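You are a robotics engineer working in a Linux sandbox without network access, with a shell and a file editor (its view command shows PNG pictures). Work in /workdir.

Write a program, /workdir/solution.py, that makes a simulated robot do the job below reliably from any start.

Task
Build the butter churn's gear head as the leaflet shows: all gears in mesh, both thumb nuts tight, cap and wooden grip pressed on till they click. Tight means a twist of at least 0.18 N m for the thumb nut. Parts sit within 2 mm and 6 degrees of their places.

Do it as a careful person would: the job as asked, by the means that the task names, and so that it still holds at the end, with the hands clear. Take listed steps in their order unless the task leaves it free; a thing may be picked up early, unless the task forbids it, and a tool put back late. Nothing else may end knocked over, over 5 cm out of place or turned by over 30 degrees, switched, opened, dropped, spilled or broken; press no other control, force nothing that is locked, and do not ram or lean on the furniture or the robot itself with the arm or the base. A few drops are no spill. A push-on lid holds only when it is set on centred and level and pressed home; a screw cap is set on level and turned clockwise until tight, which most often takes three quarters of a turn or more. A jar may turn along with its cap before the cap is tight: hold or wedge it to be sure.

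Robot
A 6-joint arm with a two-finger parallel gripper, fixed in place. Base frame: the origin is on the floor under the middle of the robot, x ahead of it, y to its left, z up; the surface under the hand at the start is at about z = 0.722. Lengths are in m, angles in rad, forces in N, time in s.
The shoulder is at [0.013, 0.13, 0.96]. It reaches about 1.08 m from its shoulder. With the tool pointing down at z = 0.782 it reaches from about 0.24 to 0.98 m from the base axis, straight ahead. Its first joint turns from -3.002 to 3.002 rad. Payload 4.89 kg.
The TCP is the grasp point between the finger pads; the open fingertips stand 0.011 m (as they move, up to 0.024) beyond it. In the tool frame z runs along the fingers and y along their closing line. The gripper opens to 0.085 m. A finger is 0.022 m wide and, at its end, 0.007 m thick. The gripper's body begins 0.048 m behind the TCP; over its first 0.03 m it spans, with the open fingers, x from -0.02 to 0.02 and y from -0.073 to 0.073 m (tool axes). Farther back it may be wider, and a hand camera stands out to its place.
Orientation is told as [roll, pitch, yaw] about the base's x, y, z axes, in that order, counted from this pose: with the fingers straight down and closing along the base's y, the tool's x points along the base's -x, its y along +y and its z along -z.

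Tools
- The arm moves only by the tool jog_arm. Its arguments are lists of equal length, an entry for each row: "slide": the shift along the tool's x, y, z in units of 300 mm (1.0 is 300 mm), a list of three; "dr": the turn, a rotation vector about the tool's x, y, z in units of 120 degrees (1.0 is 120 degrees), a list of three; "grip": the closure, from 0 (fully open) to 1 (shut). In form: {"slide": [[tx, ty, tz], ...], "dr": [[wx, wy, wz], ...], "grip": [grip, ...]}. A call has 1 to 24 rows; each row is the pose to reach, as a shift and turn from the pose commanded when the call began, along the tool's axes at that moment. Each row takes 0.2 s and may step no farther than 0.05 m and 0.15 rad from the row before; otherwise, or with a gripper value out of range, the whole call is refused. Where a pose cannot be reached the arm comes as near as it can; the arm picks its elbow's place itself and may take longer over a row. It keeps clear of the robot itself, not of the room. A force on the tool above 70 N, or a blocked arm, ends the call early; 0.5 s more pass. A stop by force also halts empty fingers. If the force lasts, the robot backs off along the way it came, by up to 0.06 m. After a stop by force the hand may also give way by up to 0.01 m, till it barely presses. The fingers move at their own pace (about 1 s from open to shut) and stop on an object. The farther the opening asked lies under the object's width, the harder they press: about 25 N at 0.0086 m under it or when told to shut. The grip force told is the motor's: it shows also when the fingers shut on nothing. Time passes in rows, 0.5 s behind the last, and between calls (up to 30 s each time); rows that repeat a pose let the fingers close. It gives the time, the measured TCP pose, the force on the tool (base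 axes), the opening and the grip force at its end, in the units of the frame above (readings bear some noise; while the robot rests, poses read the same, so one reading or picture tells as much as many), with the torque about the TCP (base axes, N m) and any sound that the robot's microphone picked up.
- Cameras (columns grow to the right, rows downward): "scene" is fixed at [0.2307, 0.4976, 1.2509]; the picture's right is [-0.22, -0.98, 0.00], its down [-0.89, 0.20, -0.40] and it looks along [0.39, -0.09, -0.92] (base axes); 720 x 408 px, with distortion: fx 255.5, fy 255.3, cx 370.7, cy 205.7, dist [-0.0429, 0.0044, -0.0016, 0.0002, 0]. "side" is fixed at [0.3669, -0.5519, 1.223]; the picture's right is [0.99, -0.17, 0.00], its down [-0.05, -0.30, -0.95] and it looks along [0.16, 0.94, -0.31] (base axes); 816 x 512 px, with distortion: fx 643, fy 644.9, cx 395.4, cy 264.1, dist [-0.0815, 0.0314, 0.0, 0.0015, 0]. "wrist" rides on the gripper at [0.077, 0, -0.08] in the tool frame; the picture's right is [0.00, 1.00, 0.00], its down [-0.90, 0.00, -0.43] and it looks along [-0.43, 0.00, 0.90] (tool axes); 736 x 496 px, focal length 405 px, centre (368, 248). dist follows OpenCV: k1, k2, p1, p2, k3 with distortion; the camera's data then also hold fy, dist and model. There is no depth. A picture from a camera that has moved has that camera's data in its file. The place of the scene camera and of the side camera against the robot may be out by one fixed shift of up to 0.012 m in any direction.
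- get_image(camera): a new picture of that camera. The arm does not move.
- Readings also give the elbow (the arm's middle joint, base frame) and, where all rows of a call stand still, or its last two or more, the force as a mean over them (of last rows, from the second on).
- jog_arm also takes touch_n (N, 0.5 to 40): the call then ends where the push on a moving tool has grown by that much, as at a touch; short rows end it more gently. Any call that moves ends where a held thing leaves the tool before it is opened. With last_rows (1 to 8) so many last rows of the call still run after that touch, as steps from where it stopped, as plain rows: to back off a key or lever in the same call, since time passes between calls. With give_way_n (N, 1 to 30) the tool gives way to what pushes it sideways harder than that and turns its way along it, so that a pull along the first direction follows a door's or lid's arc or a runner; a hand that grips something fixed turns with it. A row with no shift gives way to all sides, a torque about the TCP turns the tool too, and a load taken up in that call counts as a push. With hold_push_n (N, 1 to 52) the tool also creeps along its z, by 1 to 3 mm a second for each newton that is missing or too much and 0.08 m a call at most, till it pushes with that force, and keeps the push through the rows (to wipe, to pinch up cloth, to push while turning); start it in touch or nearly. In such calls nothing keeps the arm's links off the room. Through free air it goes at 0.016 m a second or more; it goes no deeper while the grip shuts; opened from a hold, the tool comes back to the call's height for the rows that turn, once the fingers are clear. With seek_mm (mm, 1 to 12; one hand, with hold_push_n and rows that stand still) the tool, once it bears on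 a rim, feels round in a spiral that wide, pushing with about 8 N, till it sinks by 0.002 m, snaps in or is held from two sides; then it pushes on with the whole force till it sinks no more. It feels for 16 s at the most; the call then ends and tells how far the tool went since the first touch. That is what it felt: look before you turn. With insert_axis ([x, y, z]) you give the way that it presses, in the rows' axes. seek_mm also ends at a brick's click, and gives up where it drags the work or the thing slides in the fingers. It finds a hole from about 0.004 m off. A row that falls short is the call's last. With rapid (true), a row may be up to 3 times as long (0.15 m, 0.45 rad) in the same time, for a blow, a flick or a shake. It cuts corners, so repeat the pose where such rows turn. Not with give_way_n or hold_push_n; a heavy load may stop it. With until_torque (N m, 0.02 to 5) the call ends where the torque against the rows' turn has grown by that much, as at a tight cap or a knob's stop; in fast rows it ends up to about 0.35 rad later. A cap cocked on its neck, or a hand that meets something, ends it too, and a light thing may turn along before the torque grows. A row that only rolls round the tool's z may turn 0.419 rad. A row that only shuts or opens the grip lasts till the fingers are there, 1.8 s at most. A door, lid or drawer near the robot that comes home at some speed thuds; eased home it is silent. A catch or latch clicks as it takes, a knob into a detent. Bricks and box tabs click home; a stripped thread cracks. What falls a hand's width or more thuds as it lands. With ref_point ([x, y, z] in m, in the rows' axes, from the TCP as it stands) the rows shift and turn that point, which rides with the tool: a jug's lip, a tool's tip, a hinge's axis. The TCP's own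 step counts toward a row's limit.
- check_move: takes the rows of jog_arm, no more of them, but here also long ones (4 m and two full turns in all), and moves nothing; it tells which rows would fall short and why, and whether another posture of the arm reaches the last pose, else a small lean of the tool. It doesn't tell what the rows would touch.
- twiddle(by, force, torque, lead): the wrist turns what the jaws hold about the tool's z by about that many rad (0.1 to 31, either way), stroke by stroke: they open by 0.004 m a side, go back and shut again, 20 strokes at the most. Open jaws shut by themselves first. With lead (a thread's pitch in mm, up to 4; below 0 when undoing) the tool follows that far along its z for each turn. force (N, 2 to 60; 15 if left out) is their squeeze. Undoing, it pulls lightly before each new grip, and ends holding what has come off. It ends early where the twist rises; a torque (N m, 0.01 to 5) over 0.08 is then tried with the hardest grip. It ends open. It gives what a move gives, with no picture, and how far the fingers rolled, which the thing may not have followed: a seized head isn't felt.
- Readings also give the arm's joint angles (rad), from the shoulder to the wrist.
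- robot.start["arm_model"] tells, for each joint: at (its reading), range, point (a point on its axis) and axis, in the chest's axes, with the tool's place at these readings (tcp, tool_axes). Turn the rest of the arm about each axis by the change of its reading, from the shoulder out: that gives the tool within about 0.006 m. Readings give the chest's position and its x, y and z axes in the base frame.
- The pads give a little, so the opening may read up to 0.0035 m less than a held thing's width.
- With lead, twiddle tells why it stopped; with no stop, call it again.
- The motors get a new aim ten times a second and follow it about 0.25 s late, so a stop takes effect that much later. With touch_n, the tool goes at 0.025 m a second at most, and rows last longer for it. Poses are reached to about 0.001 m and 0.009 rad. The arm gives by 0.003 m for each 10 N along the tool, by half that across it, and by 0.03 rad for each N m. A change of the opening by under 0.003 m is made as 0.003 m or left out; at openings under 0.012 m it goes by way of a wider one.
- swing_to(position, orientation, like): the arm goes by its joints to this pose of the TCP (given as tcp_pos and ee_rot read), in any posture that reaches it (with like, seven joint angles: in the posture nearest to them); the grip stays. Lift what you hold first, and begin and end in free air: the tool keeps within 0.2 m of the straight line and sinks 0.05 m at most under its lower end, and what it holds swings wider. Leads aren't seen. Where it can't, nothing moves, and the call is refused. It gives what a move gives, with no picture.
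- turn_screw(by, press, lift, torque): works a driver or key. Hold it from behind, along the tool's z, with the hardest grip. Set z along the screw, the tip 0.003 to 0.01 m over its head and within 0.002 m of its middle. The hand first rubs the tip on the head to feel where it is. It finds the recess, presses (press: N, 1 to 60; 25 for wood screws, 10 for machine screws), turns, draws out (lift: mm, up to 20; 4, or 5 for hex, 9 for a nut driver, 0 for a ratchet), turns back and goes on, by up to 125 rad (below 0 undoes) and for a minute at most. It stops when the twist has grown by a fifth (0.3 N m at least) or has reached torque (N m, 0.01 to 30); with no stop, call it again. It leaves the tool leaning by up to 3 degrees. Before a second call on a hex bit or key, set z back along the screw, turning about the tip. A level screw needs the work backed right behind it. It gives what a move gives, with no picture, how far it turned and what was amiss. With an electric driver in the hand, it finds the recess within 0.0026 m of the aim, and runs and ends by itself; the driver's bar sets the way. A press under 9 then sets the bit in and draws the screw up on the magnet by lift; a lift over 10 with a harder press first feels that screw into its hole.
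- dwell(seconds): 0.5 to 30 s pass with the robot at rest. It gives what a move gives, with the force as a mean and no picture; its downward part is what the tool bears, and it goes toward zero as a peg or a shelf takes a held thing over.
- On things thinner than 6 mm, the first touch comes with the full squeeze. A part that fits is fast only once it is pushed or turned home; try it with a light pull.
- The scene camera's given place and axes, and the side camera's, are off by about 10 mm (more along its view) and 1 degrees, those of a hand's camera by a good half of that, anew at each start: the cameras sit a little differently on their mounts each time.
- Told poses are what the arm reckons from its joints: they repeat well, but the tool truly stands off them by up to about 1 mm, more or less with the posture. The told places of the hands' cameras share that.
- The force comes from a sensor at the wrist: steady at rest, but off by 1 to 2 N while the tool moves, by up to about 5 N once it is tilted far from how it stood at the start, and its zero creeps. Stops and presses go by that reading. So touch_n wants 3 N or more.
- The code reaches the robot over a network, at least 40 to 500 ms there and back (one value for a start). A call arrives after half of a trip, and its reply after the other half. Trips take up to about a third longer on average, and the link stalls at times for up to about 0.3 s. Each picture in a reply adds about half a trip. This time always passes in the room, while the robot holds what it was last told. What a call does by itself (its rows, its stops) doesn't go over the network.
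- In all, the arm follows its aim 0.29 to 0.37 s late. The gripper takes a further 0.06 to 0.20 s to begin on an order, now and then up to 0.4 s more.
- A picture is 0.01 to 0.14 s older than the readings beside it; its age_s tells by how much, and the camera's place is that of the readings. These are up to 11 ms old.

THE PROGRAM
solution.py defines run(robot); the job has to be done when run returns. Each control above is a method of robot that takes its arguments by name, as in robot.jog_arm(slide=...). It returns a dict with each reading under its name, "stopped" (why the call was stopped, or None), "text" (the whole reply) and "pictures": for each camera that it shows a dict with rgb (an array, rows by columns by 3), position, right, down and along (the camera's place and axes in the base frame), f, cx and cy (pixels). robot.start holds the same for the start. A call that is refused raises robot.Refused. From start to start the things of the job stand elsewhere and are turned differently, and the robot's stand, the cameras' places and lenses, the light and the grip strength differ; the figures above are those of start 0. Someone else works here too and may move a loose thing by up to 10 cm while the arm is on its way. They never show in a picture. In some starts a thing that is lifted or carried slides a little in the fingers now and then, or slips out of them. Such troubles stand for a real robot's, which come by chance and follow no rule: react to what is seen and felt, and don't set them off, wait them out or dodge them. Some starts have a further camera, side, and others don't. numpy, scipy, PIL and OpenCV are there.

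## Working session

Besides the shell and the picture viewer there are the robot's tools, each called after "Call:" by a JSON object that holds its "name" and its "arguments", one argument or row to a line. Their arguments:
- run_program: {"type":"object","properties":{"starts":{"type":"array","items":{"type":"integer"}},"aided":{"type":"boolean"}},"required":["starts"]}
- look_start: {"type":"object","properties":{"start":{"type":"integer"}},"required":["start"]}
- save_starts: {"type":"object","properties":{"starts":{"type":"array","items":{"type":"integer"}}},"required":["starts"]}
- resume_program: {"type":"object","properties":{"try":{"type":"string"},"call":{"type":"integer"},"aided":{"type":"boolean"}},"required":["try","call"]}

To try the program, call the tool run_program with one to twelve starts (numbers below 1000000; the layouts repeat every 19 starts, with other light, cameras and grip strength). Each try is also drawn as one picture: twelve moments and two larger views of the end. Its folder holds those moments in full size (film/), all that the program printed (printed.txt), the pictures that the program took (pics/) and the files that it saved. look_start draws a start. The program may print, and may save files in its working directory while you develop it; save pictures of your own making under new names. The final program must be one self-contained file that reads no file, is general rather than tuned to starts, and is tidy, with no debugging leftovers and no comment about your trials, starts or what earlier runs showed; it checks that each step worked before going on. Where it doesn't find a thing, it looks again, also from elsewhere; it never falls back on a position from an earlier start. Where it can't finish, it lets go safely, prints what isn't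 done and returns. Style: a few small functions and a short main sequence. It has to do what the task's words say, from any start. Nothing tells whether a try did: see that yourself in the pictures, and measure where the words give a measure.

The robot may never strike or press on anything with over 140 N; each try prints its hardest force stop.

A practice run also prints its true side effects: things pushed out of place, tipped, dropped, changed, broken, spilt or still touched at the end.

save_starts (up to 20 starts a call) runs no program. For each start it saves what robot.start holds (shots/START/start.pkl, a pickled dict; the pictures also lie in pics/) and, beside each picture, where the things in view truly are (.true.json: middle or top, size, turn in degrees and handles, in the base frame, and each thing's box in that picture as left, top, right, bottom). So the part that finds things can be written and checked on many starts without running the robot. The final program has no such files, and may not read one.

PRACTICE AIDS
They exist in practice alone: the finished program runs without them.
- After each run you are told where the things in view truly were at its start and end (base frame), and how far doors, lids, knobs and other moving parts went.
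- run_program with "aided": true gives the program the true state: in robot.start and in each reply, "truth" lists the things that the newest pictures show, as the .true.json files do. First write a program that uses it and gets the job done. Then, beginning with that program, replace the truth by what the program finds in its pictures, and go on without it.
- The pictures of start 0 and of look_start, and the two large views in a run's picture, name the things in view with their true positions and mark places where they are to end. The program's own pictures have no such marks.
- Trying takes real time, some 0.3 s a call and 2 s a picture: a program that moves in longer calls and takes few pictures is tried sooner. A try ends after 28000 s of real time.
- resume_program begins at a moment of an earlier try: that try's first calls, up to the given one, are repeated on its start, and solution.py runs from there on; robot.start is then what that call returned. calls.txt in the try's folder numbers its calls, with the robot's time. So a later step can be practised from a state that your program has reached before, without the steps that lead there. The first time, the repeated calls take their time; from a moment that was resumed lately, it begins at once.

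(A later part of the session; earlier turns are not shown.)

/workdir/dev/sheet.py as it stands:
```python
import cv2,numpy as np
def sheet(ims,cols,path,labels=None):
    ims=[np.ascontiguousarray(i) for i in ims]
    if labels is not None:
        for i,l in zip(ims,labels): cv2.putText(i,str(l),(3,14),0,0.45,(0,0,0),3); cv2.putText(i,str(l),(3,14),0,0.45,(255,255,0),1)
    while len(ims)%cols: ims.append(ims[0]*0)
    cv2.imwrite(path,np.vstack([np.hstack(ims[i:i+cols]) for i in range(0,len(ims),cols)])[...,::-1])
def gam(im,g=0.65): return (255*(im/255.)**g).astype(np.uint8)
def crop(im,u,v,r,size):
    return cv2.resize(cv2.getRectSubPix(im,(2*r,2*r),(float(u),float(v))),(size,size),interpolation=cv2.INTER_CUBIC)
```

View /workdir/pics/a.png

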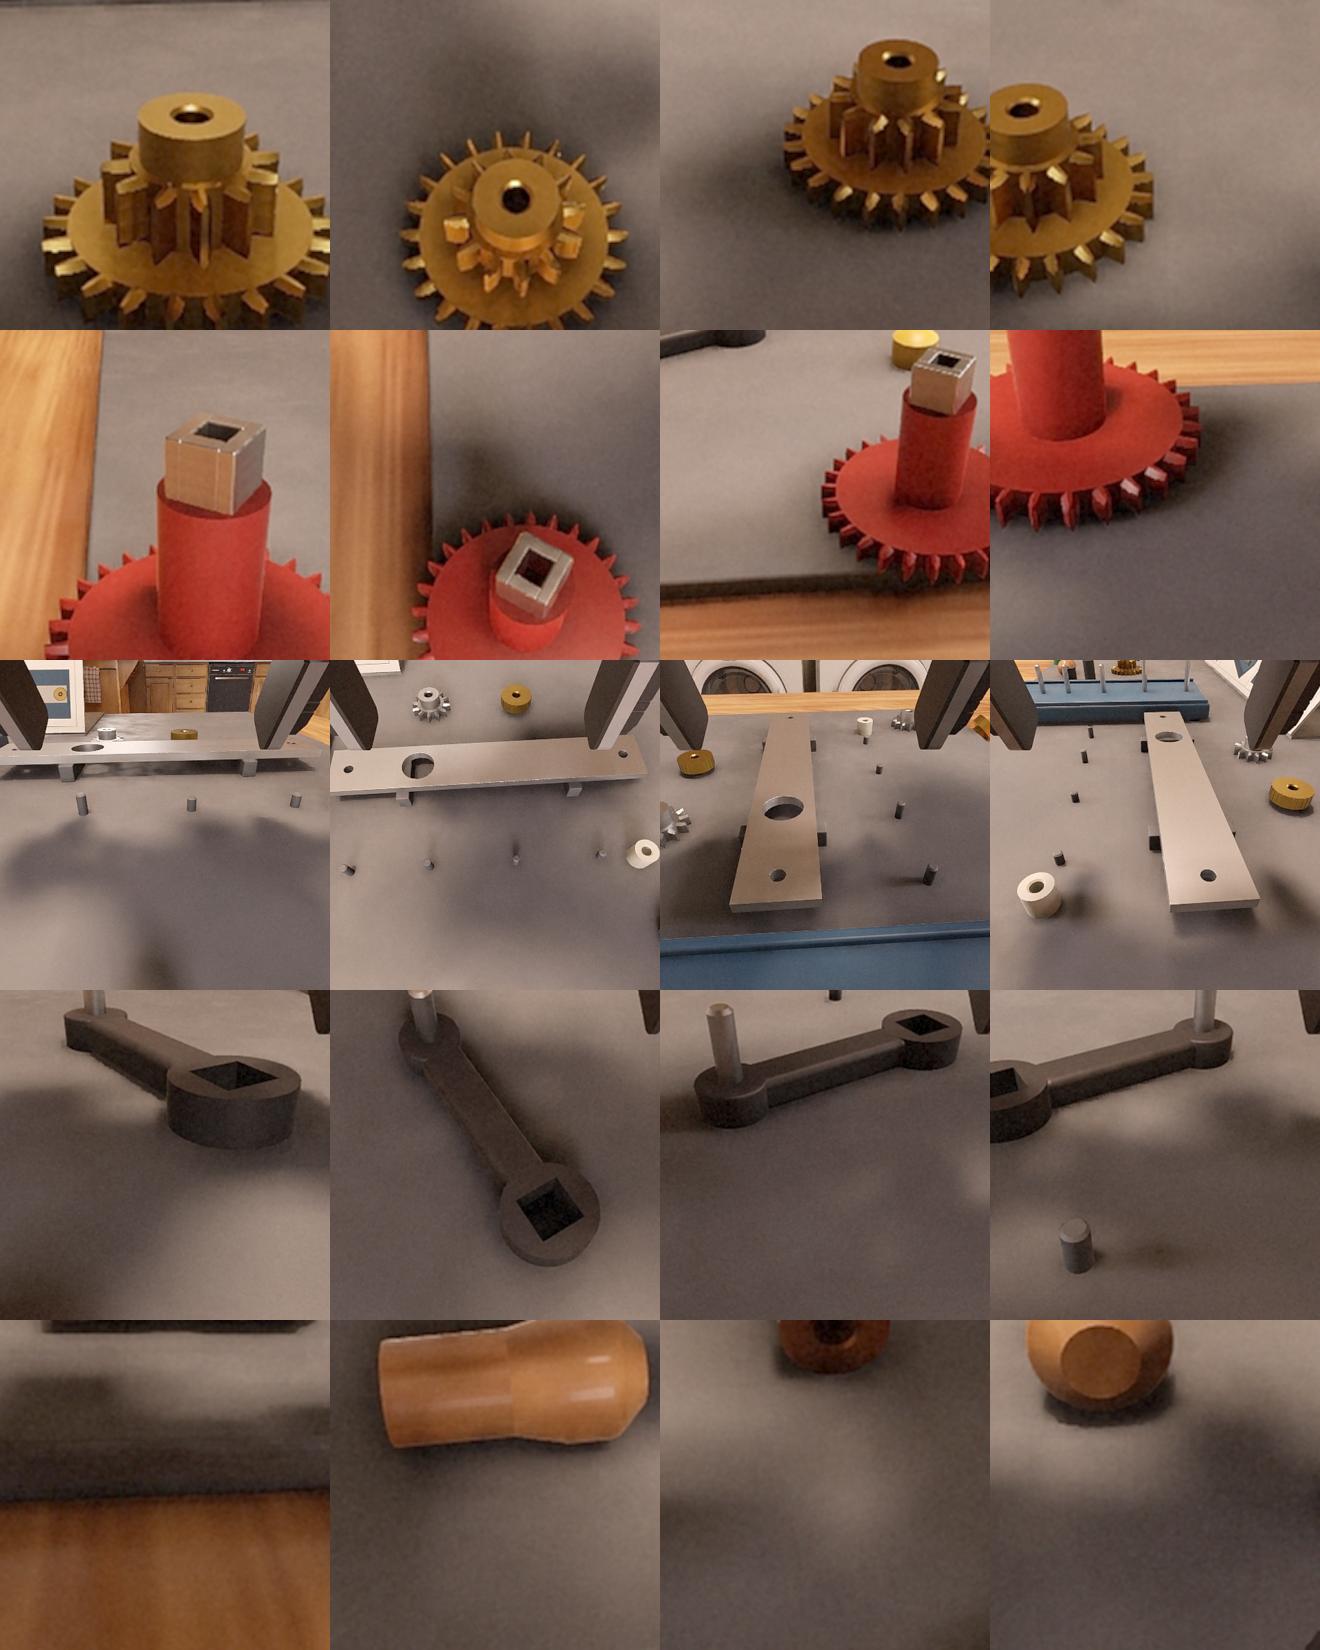

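View /workdir/pics/b.png

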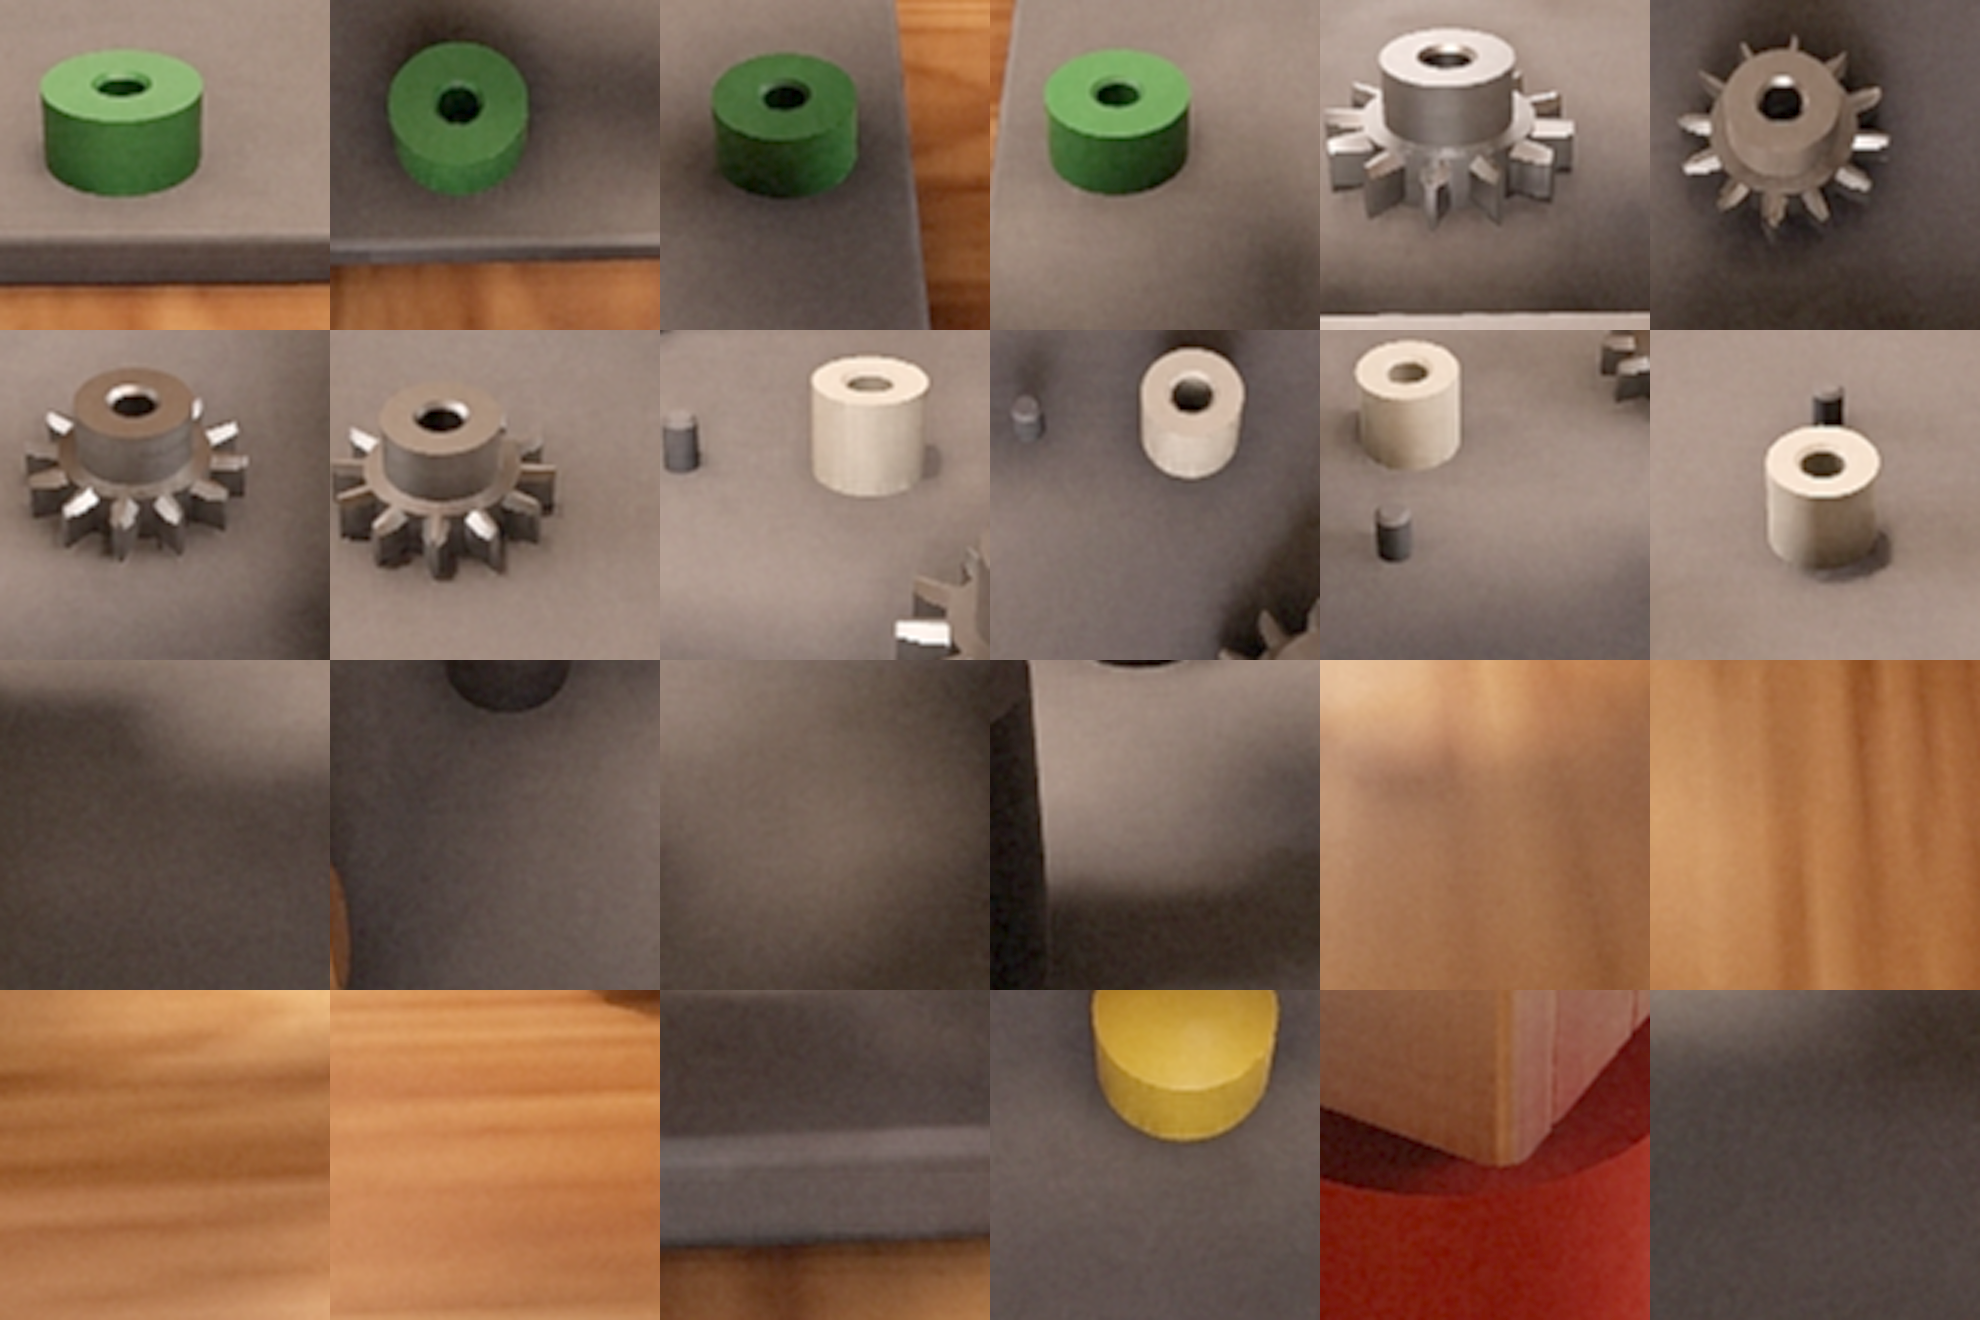

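```bash
cd /workdir; python3 -c "
import sys;sys.path.insert(0,'dev')
from sheet import *
import pickle
S=pickle.load(open('runs/006_start13/shots.pkl','rb'))
for i,s in enumerate(S):
    t=[t for t in s['truth'] if t['name']==s['name']]
    if t:
        e=min(np.linalg.norm(np.cross(np.array(x['centre'])-s['position'],s['along'])) for x in t)
        print(i,s['name'],round(e*1e3,1),s['tcp'],s['q'],[x['yaw'] for x in s['truth'] if x['name']=='wooden grip'])
C=[s for s in S if s['name']=='case']
sheet([cv2.resize(gam(s['rgb']),None,fx=.66,fy=.66,interpolation=cv2.INTER_AREA) for s in C+[s for s in S if s['name']=='fingers'][1:]],4,'pics/a.png')
"
```

```text
0 wide bush 1.8 [0.2844 0.4992 0.8003] [0.942, 0.552, 0.0, 2.349, 3.506, 1.663, 0.126] [138.0]
1 wide bush 1.6 [0.3055 0.5199 0.8374] [0.894, 0.421, 0.0, 1.904, 2.325, 1.569, 0.106] [138.0]
2 wide bush 1.3 [0.2817 0.5572 0.8182] [1.129, 0.599, 0.0, 1.691, 2.131, 1.981, 1.946] [138.0]
3 wide bush 1.1 [0.3426 0.4966 0.8179] [0.63, 0.445, 0.0, 1.991, 2.365, 1.143, -1.744] [138.0]
4 pinion 1.0 [0.7833 0.3717 0.8013] [0.213, 0.853, 0.0, 1.555, 2.941, 1.253, -0.487] [138.0]
5 pinion 1.5 [0.8048 0.3932 0.8399] [0.326, 0.991, 0.0, 0.867, 1.859, 1.571, -0.463] [138.0]
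6 pinion 1.3 [0.7812 0.43   0.8203] [0.494, 0.99, 0.0, 1.023, 2.147, 1.986, 1.248] [138.0]
7 pinion 2.6 [0.8393 0.3701 0.8203] [0.183, 1.22, 0.0, 0.463, 1.447, 1.197, -2.161] [138.0]
8 collar 10.7 [0.7669 0.1612 0.8002] [-0.108, 0.721, 0.0, 1.824, 2.99, 1.131, -0.735] [138.0]
9 collar 11.9 [0.7894 0.1806 0.8379] [0.063, 0.764, 0.0, 1.304, 2.072, 1.571, -0.661] [138.0]
10 collar 9.4 [0.7678 0.2187 0.8189] [0.241, 0.761, 0.0, 1.506, 2.484, 1.953, 1.044] [138.0]
11 collar 9.5 [0.8249 0.1543 0.819 ] [-0.068, 0.997, 0.0, 0.887, 1.566, 1.269, -2.414] [138.0]
12 double gear 14.2 [0.4575 0.5632 0.8078] [0.77, 0.679, 0.0, 1.958, 3.252, 1.595, 0.033] [138.0]
13 double gear 22.8 [0.4799 0.5831 0.8459] [0.761, 0.686, 0.0, 1.424, 2.112, 1.573, 0.033] [138.0]
14 double gear 24.2 [0.4581 0.6211 0.8262] [0.955, 0.84, 0.0, 1.234, 1.97, 2.0, 1.822] [138.0]
15 double gear 24.2 [0.5154 0.5571 0.8263] [0.553, 0.714, 0.0, 1.477, 2.115, 1.143, -1.758] [138.0]
16 drive gear 23.9 [0.18  0.751 0.82 ] [1.342, 0.78, 0.0, 1.639, 2.941, 1.913, 0.525] [138.0]
17 drive gear 40.4 [0.202  0.7709 0.8585] [1.218, 0.817, 0.0, 1.147, 1.967, 1.574, 0.49] [138.0]
18 drive gear 43.3 [0.1799 0.8085 0.8394] [1.361, 1.164, 0.0, 0.517, 1.41, 1.922, 2.253] [138.0]
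19 drive gear 37.0 [0.2248 0.7241 0.7943] [1.03, 0.754, 0.0, 1.578, 2.475, 1.157, -1.239] [138.0]
20 pillar 39.0 [0.439  0.4548 0.7667] [0.614, 0.686, 0.0, 2.246, 3.548, 1.492, -0.084] [-176.0]
21 pillar 23.9 [0.4622 0.4742 0.8009] [0.649, 0.565, 0.0, 1.785, 2.354, 1.567, -0.077] [-142.0]
22 pillar 39.3 [0.4409 0.5132 0.7813] [0.881, 0.703, 0.0, 1.649, 2.288, 2.002, 1.74] [-142.0]
23 pillar 14.3 [0.498  0.4487 0.7811] [0.419, 0.627, 0.0, 1.775, 2.265, 1.157, -1.904] [-142.0]
24 bridge 50.9 [0.7121 0.2395 0.7868] [0.021, 0.71, 0.0, 1.937, 3.14, 1.183, -0.609] [-142.0]
25 bridge 40.6 [0.7507 0.2744 0.8458] [0.195, 0.737, 0.0, 1.332, 2.072, 1.569, -0.534] [-142.0]
26 bridge 40.8 [0.7194 0.3554 0.8134] [0.447, 0.805, 0.0, 1.41, 2.347, 1.99, 1.264] [-142.0]
27 bridge 42.4 [0.8282 0.2339 0.8134] [0.028, 1.045, 0.0, 0.817, 1.573, 1.241, -2.314] [-142.0]
28 crank 34.3 [0.334  0.7073 0.7648] [1.091, 0.867, 0.0, 1.691, 3.143, 1.782, 0.3] [-142.0]
29 crank 8.9 [0.3559 0.7277 0.8031] [1.014, 0.881, 0.0, 1.182, 2.065, 1.573, 0.286] [-142.0]
30 crank 37.8 [0.3338 0.7653 0.7837] [1.176, 1.131, 0.0, 0.744, 1.676, 1.963, 2.063] [-142.0]
31 crank 36.9 [0.3911 0.7016 0.7838] [0.822, 0.852, 0.0, 1.382, 2.283, 1.138, -1.468] [-142.0]
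32 thumb nut 51.1 [0.657  0.0546 0.7536] [-0.353, 0.668, 0.0, 2.169, 3.161, 1.038, -0.988] [-142.0]
33 thumb nut 47.1 [0.6796 0.0748 0.7861] [-0.098, 0.595, 0.0, 1.787, 2.388, 1.566, -0.822] [-142.0]
34 thumb nut 51.5 [0.658  0.1125 0.7662] [0.103, 0.646, 0.0, 1.977, 2.892, 1.922, 0.901] [-142.0]
35 thumb nut 40.6 [0.7148 0.0488 0.7665] [-0.227, 0.796, 0.0, 1.421, 1.854, 1.319, -2.573] [-142.0]
36 axle cap 35.1 [0.2294 0.6381 0.7546] [1.206, 0.782, 0.0, 1.972, 3.313, 1.841, 0.396] [-142.0]
37 axle cap 11.4 [0.252  0.6587 0.7927] [1.091, 0.695, 0.0, 1.573, 2.269, 1.573, 0.361] [-142.0]
38 axle cap 42.8 [0.2296 0.6962 0.7732] [1.267, 0.909, 0.0, 1.211, 1.89, 1.944, 2.157] [-142.0]
39 axle cap 33.5 [0.287  0.6326 0.7733] [0.869, 0.681, 0.0, 1.78, 2.532, 1.141, -1.414] [-142.0]
40 wooden grip 38.8 [0.3795 0.4651 0.76  ] [0.728, 0.691, 0.0, 2.309, 3.618, 1.569, -0.003] [-142.0]
41 wooden grip 17.3 [0.4016 0.4856 0.7985] [0.731, 0.522, 0.0, 1.874, 2.402, 1.574, 0.005] [-142.0]
42 wooden grip 41.4 [0.3803 0.5234 0.7784] [0.965, 0.675, 0.0, 1.705, 2.274, 1.993, 1.831] [-142.0]
43 wooden grip 31.7 [0.4375 0.4589 0.7783] [0.478, 0.571, 0.0, 1.908, 2.37, 1.147, -1.843] [-142.0]
```

View /workdir/pics/a.png

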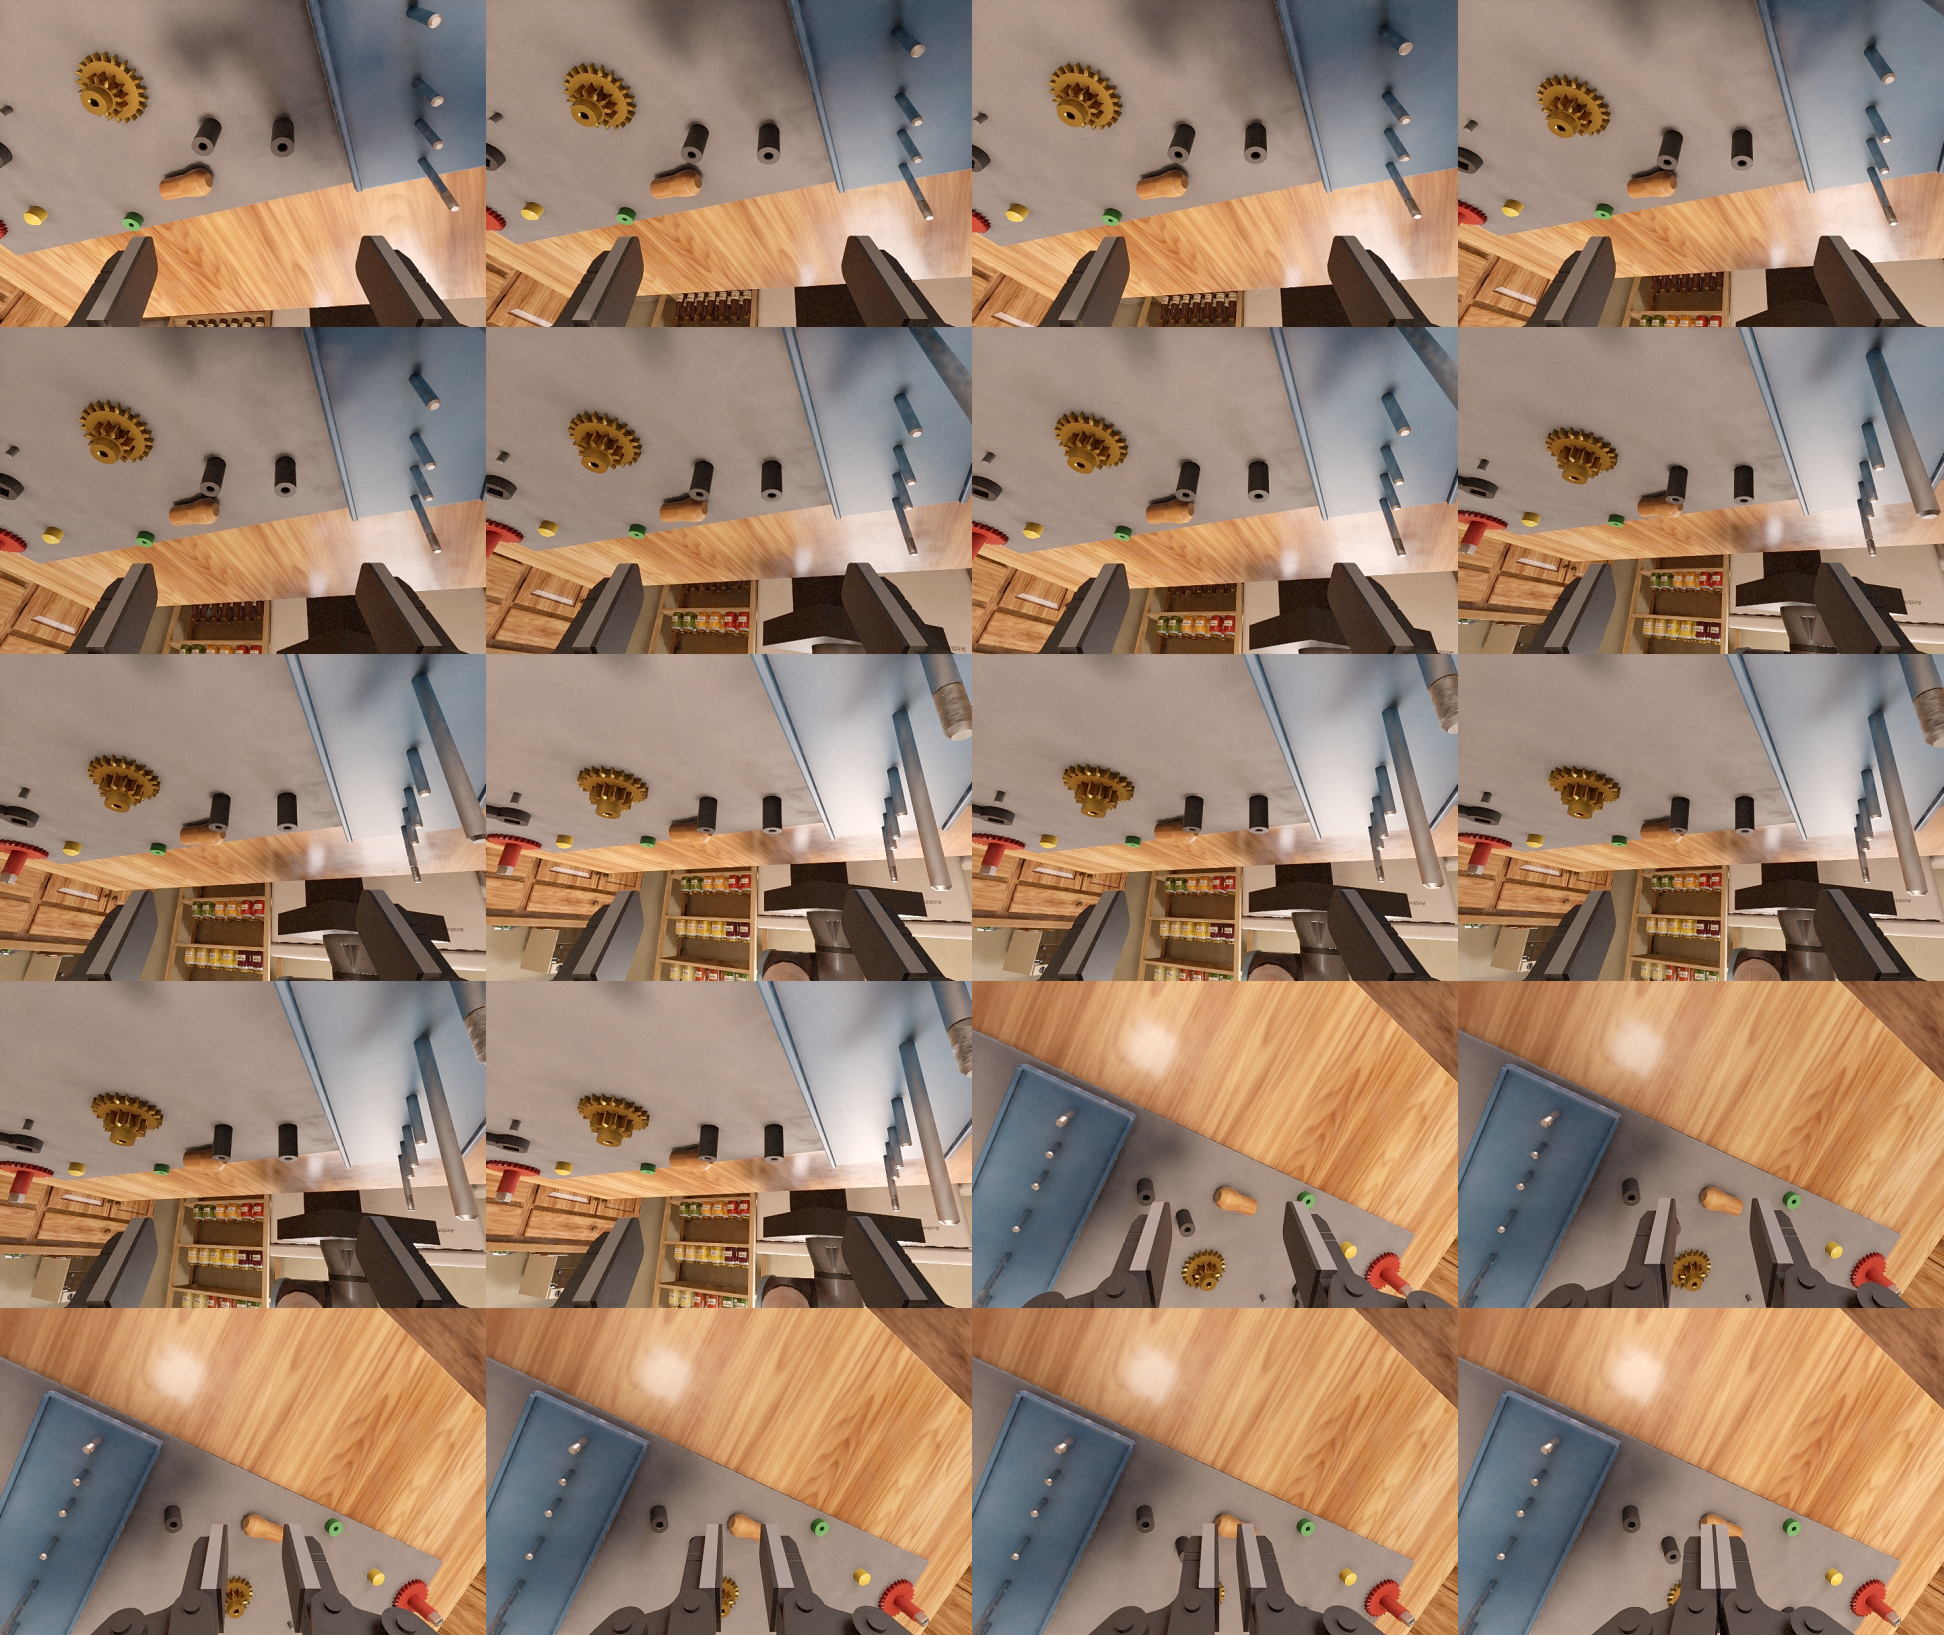

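```bash
cd /workdir
cat > dev/base.py <<'E'
import numpy as np, time, cv2, pickle
from scipy.spatial.transform import Rotation as Rot
R0=np.diag([-1.,1,-1]); UP=np.array([0,0,1.])
CAM=np.array([0.077,0,-0.08]); ALONG=np.array([-0.43,0,0.903])
def Rof(rpy): return Rot.from_euler('xyz',rpy).as_matrix()@R0
def rpy_of(R): return Rot.from_matrix(R@R0).as_euler('xyz')
def Rdown(yaw,pitch=0.): return Rof([0,pitch,yaw])
def turn(w): return Rot.from_rotvec(w).as_matrix()
def unit(v): return v/np.linalg.norm(v)
def split(R):
    w=np.cross(-UP,R[:,2]); s=np.linalg.norm(w)
    w=w*(np.arctan2(s,-R[2,2])/s if s>1e-9 else 1)
    M=turn(-w)@R@R0
    yaw=np.arctan2(M[1,0],M[0,0])
    return w,yaw
def posture(p,R):
    W=p-0.2418*R[:,2]-[0.06,0,0.96]
    q1=np.arctan2(W[1],W[0])-np.arcsin(0.1339/np.hypot(W[0],W[1]))
    a=np.array([-np.sin(q1),np.cos(q1),0]); e=unit(np.cross(a,R[:,2]))
    V=W+0.0997*e
    return np.linalg.norm(V-(V@a)*a), np.arctan2(e@R[:,1]*-1,e@R[:,0]), V+[0.06,0,0.96]
class Arm:
    def __init__(s,robot):
        s.robot=robot; s.grip=0.; s.note(robot.start); s.shots=[]; s.sync()
    def sync(s): s.cp,s.cR=s.p.copy(),s.R.copy()
    def note(s,r):
        s.r=r; s.p=np.array(r['tcp_pos']); s.R=Rof(r['ee_rot']); return r
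    def go(s,p=None,R=None,grip=None,step=0.045,astep=0.14,**kw):
        if R is None: R=s.cR
        if p is None: p=s.cp
        p=np.array(p,float)
        if grip is not None: s.grip=grip
        w0,y0=split(s.cR); w1,y1=split(R)
        mid0=np.arctan2(s.cp[1],s.cp[0])-0.2
        dy=(y1-y0+np.pi)%(2*np.pi)-np.pi
        dq=posture(p,R)[1]-posture(s.cp,s.cR)[1]
        dy+=2*np.pi*np.round((-dq-dy)/(2*np.pi))
        n=int(max(1,np.ceil(np.linalg.norm(p-s.cp)/step),np.ceil((abs(dy)+np.linalg.norm(w1-w0))/astep)))
        P=[(s.cp+(p-s.cp)*k,turn(w0+(w1-w0)*k)@Rdown(y0+dy*k)) for k in np.arange(1,n+1)/n]
        for i in range(0,n,20):
            Q=P[i:i+20]
            r=s.note(s.robot.jog_arm(slide=[(s.cR.T@(q-s.cp)/0.3).tolist() for q,_ in Q],dr=[(Rot.from_matrix(s.cR.T@M).as_rotvec()/np.radians(120)).tolist() for _,M in Q],grip=[s.grip]*len(Q),**kw))
            s.cp,s.cR=Q[-1]
            off=np.linalg.norm(s.cp-s.p)
            if r['stopped'] or 'hold_push_n' in kw or 'give_way_n' in kw or off>0.003:
                if not kw: print('OFF',off,r['stopped'],posture(p,R)[:2])
                s.sync(); break
        return r
    def view(s,c,yaw,pitch,dist):
        R=Rdown(yaw,pitch); return np.array(c)-R@ALONG*dist-R@CAM,R
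    def shot(s,name=None,camera='wrist'):
        r=s.robot.get_image(camera=camera); pic=r['pictures'][camera]
        d=dict(pic,tcp=s.p.copy(),R=s.R.copy(),name=name,truth=r.get('truth'),width=s.r['gripper_width'],q=s.r['joint angles']); s.shots.append(d)
        return d
    def save(s): pickle.dump(s.shots,open('shots.pkl','wb'))
E
cat > dev/e4.py <<'E'
def run(robot):
    a=Arm(robot)
    a.go([0.76,-0.02,0.96],Rdown(0.5))
    for yaw,g in [(30,0),(120,0),(120,0.7),(-60,0.7),(-150,0)]:
        a.go(R=Rdown(np.radians(yaw)),grip=g); print(posture(a.p,a.R),a.r['joint angles'])
        a.shot('hand','side')
    a.go([0.6,0.3,0.97],Rdown(0),grip=1)
    T=[t for t in robot.start['truth']]
    c=np.array([t for t in T if t['name']=='gear case'][0]['centre'])
    for yaw in [-135,-90,-45,0,45,90,135,180]:
        for pitch,dist in [(10,.22),(-20,.27)]:
            p,R=a.view(c,np.radians(yaw),np.radians(pitch),dist)
            if posture(p,R)[0]>0.812 or p[2]<0.86: print('skip',yaw,pitch,p); continue
            if yaw in(-135,180) and pitch<0: continue
            r=a.go(p,R); print(posture(a.p,a.R)[:2],a.r['joint angles'])
            a.shot('case')
    a.save()
E
cat dev/base.py dev/e4.py > solution.py
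```

```text
(no output)
```

Call:
{"name": "run_program", "arguments": {
  "starts": [9],
  "aided": true
}}

```text
start 9: the program ran to its end; ended at 63 s after 41 calls; force stops 0; side effects: none; picture: runs/007_start9/film.png
truly, at the start (base frame, m): gear case middle [0.605, 0.439, 0.781], turned -45.0 degrees; wide bush middle [0.579, 0.658, 0.737], turned -166.0 degrees; pinion middle [0.715, 0.48, 0.739], turned -102.0 degrees; collar middle [0.798, 0.439, 0.738], turned -118.0 degrees; pinion middle [0.866, 0.339, 0.739], turned -53.0 degrees; collar middle [0.89, 0.288, 0.738], turned 37.0 degrees; double gear middle [0.45, 0.352, 0.744], turned 3.0 degrees; drive gear middle [0.239, 0.559, 0.757], turned 163.0 degrees; pillar middle [0.777, 0.129, 0.747], turned 58.0 degrees; pillar middle [0.641, 0.548, 0.747], turned 141.0 degrees; bridge middle [0.838, 0.26, 0.746], turned -45.0 degrees; crank middle [0.364, 0.758, 0.749], turned -172.0 degrees; thumb nut middle [0.712, 0.132, 0.738], turned 68.0 degrees; thumb nut middle [0.595, 0.296, 0.738], turned 43.0 degrees; axle cap middle [0.551, 0.382, 0.739], turned -167.0 degrees; wooden grip middle [0.415, 0.421, 0.744], turned -131.0 degrees
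truly, at the end (base frame, m): gear case middle [0.605, 0.439, 0.781], turned -45.0 degrees; wide bush middle [0.579, 0.658, 0.737], turned -166.0 degrees; pinion middle [0.715, 0.48, 0.739], turned -102.0 degrees; collar middle [0.798, 0.439, 0.738], turned -118.0 degrees; pinion middle [0.866, 0.339, 0.739], turned -53.0 degrees; collar middle [0.89, 0.288, 0.738], turned 37.0 degrees; double gear middle [0.45, 0.352, 0.744], turned 3.0 degrees; drive gear middle [0.239, 0.559, 0.757], turned 163.0 degrees; pillar middle [0.777, 0.129, 0.747], turned 58.0 degrees; pillar middle [0.641, 0.548, 0.747], turned 141.0 degrees; bridge middle [0.838, 0.26, 0.746], turned -45.0 degrees; crank middle [0.364, 0.758, 0.749], turned -172.0 degrees; thumb nut middle [0.712, 0.132, 0.738], turned 68.0 degrees; thumb nut middle [0.595, 0.296, 0.738], turned 43.0 degrees; axle cap middle [0.551, 0.382, 0.739], turned -167.0 degrees; wooden grip middle [0.415, 0.421, 0.744], turned -131.0 degrees
(np.float64(0.6349066083622756), np.float64(-0.7403910661892843), array([6.62435297e-01, 1.05069616e-03, 1.20105232e+00])) [-0.222, 0.532, 0.0, 1.361, 1.895, 1.571, -0.74]
(np.float64(0.6360801684303298), np.float64(-2.3146771885080084), array([0.66350035, 0.00124242, 1.20148078])) [-0.222, 0.534, 0.0, 1.358, 1.89, 1.571, -2.316]
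(np.float64(0.6355849657950335), np.float64(-2.3128612208268313), array([0.66306389, 0.0012287 , 1.20126726])) [-0.222, 0.534, 0.0, 1.358, 1.89, 1.569, -2.313]
(np.float64(0.6354320731096774), np.float64(0.8270843860938835), array([0.66293629, 0.0024288 , 1.20117433])) [-0.22, 0.534, 0.0, 1.36, 1.894, 1.574, 0.827]
(np.float64(0.6357921500149819), np.float64(2.400809600614027), array([0.66323891, 0.00159338, 1.20137345])) [-0.22, 0.534, 0.0, 1.358, 1.89, 1.573, 2.402]
(np.float64(0.5659320083871299), np.float64(2.822021704056816)) [0.463, 0.515, 0.0, 1.613, 2.293, 1.513, 2.822]
(np.float64(0.5854923697341008), np.float64(1.9999600008294502)) [0.426, 0.538, 0.0, 1.546, 2.159, 1.415, 2.0]
(np.float64(0.7439689832087821), np.float64(2.2846730008041995)) [0.682, 0.876, 0.0, 0.853, 1.503, 1.841, 2.285]
(np.float64(0.6207002340819513), np.float64(1.2001132043164349)) [0.422, 0.593, 0.0, 1.417, 1.953, 1.405, 1.199]
(np.float64(0.6181148726422039), np.float64(1.517710630939243)) [0.737, 0.585, 0.0, 1.429, 2.035, 1.922, 1.518]
(np.float64(0.653911180014028), np.float64(0.44919357823536943)) [0.454, 0.654, 0.0, 1.288, 1.785, 1.491, 0.449]
(np.float64(0.4878228607180511), np.float64(0.6051040758434877)) [0.634, 0.358, 0.0, 1.866, 2.513, 1.773, 0.604]
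(np.float64(0.6640174717991645), np.float64(-0.2769208934970958)) [0.504, 0.679, 0.0, 1.244, 1.752, 1.62, -0.278]
(np.float64(0.4420449096050402), np.float64(-0.3787554462509003)) [0.384, 0.271, 0.0, 2.002, 2.597, 1.436, -0.379]
(np.float64(0.6445861058689407), np.float64(-1.0223584395611662)) [0.541, 0.642, 0.0, 1.325, 1.878, 1.721, -1.021]
(np.float64(0.5228282280615015), np.float64(-1.3282439460253768)) [0.227, 0.387, 0.0, 1.756, 2.227, 1.232, -1.328]
(np.float64(0.609082149798043), np.float64(-1.8112303179217468)) [0.55, 0.585, 0.0, 1.463, 2.091, 1.742, -1.812]
(np.float64(0.6625489937596231), np.float64(-2.1271850999492825)) [0.258, 0.656, 0.0, 1.251, 1.723, 1.274, -2.128]
(np.float64(0.5765733580310115), np.float64(-2.630391711768729)) [0.518, 0.534, 0.0, 1.576, 2.262, 1.656, -2.63]
```

```bash
cd /workdir; python3 -c "
import sys;sys.path.insert(0,'dev')
from sheet import *
import pickle,glob
S=pickle.load(open(sorted(glob.glob('runs/*'))[-1]+'/shots.pkl','rb'))
H=[s for s in S if s['name']=='hand']
def proj(s,p):
    d=p-s['position']; z=d@s['along']; return s['cx']+s['f']*(d@s['right'])/z, s['cy']+s['f']*(d@s['down'])/z
ims=[]
for s in H:
    im=gam(s['rgb']).copy()
    for z in np.arange(-.24,.03,.02):
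        for x in np.arange(-.1,.11,.02):
            q=s['tcp']+s['R']@([x,0,z] if abs(s['R'][:,0]@s['right'])>.7 else [0,x,z]); u,v=proj(s,q); cv2.circle(im,(int(u),int(v)),1,(0,255,0) if abs(z)>1e-6 and abs(x)>1e-6 else (255,0,0),-1)
    u,v=proj(s,s['tcp']); ims.append(crop(im,u,v-130,200,640))
sheet(ims,3,'pics/a.png')
C=[s for s in S if s['name']=='case']
sheet([cv2.resize(gam(s['rgb']),None,fx=.66,fy=.66,interpolation=cv2.INTER_AREA) for s in C],4,'pics/b.png')
"
```

```text
(no output)
```

View /workdir/pics/a.png

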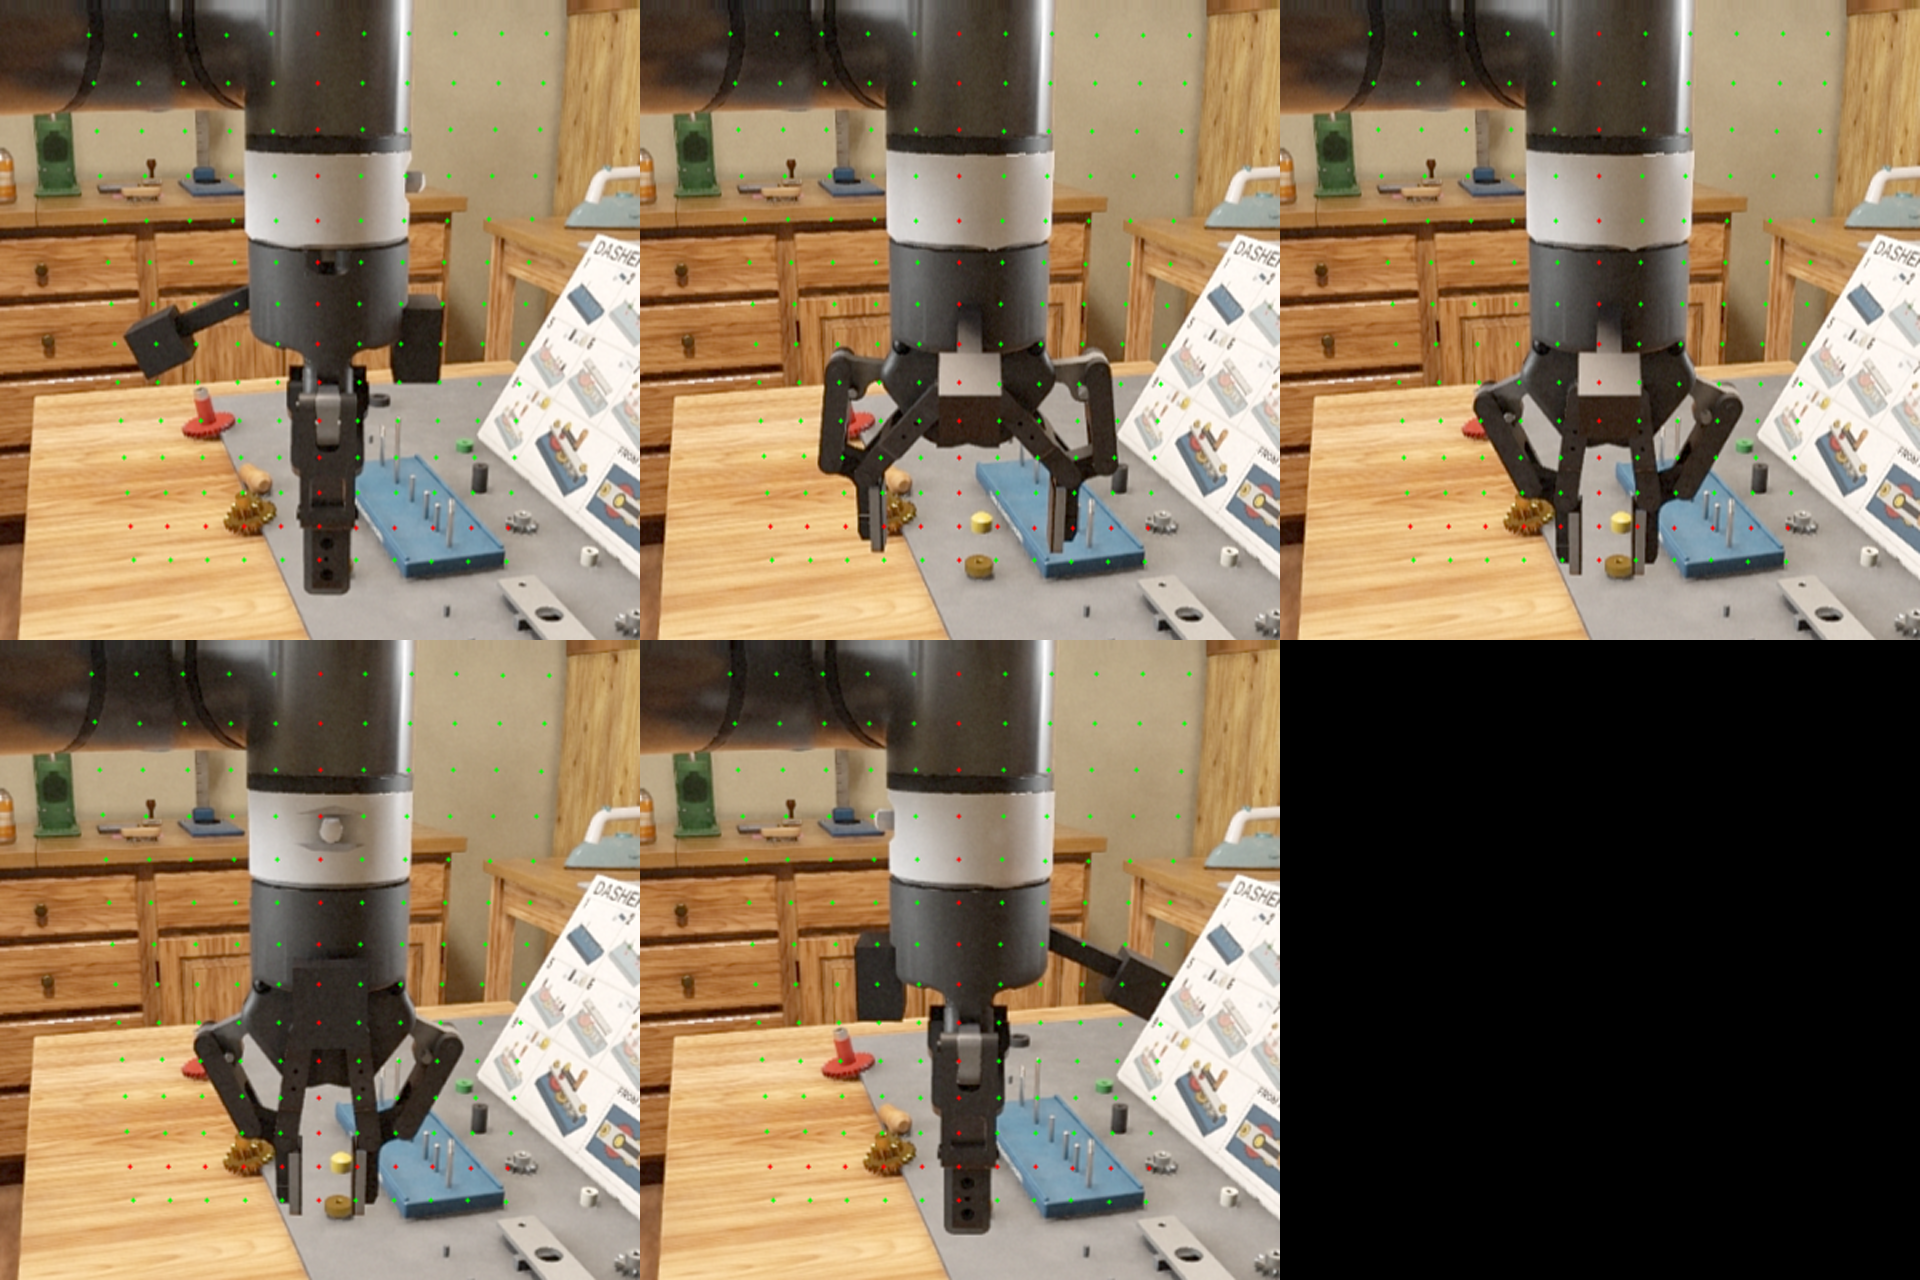

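```bash
cd /workdir; python3 -c "
import sys;sys.path.insert(0,'dev')
from sheet import *
import pickle,glob
S=pickle.load(open(sorted(glob.glob('runs/*'))[-1]+'/shots.pkl','rb'))
C=[s for s in S if s['name']=='case']
ims=[cv2.resize(gam(C[i]['rgb'],.8)[100:400,130:610][::-1,::-1],None,fx=2,fy=2,interpolation=cv2.INTER_CUBIC) for i in (7,8,3,4)]
sheet(ims,2,'pics/a.png')
"
```

```text
(no output)
```

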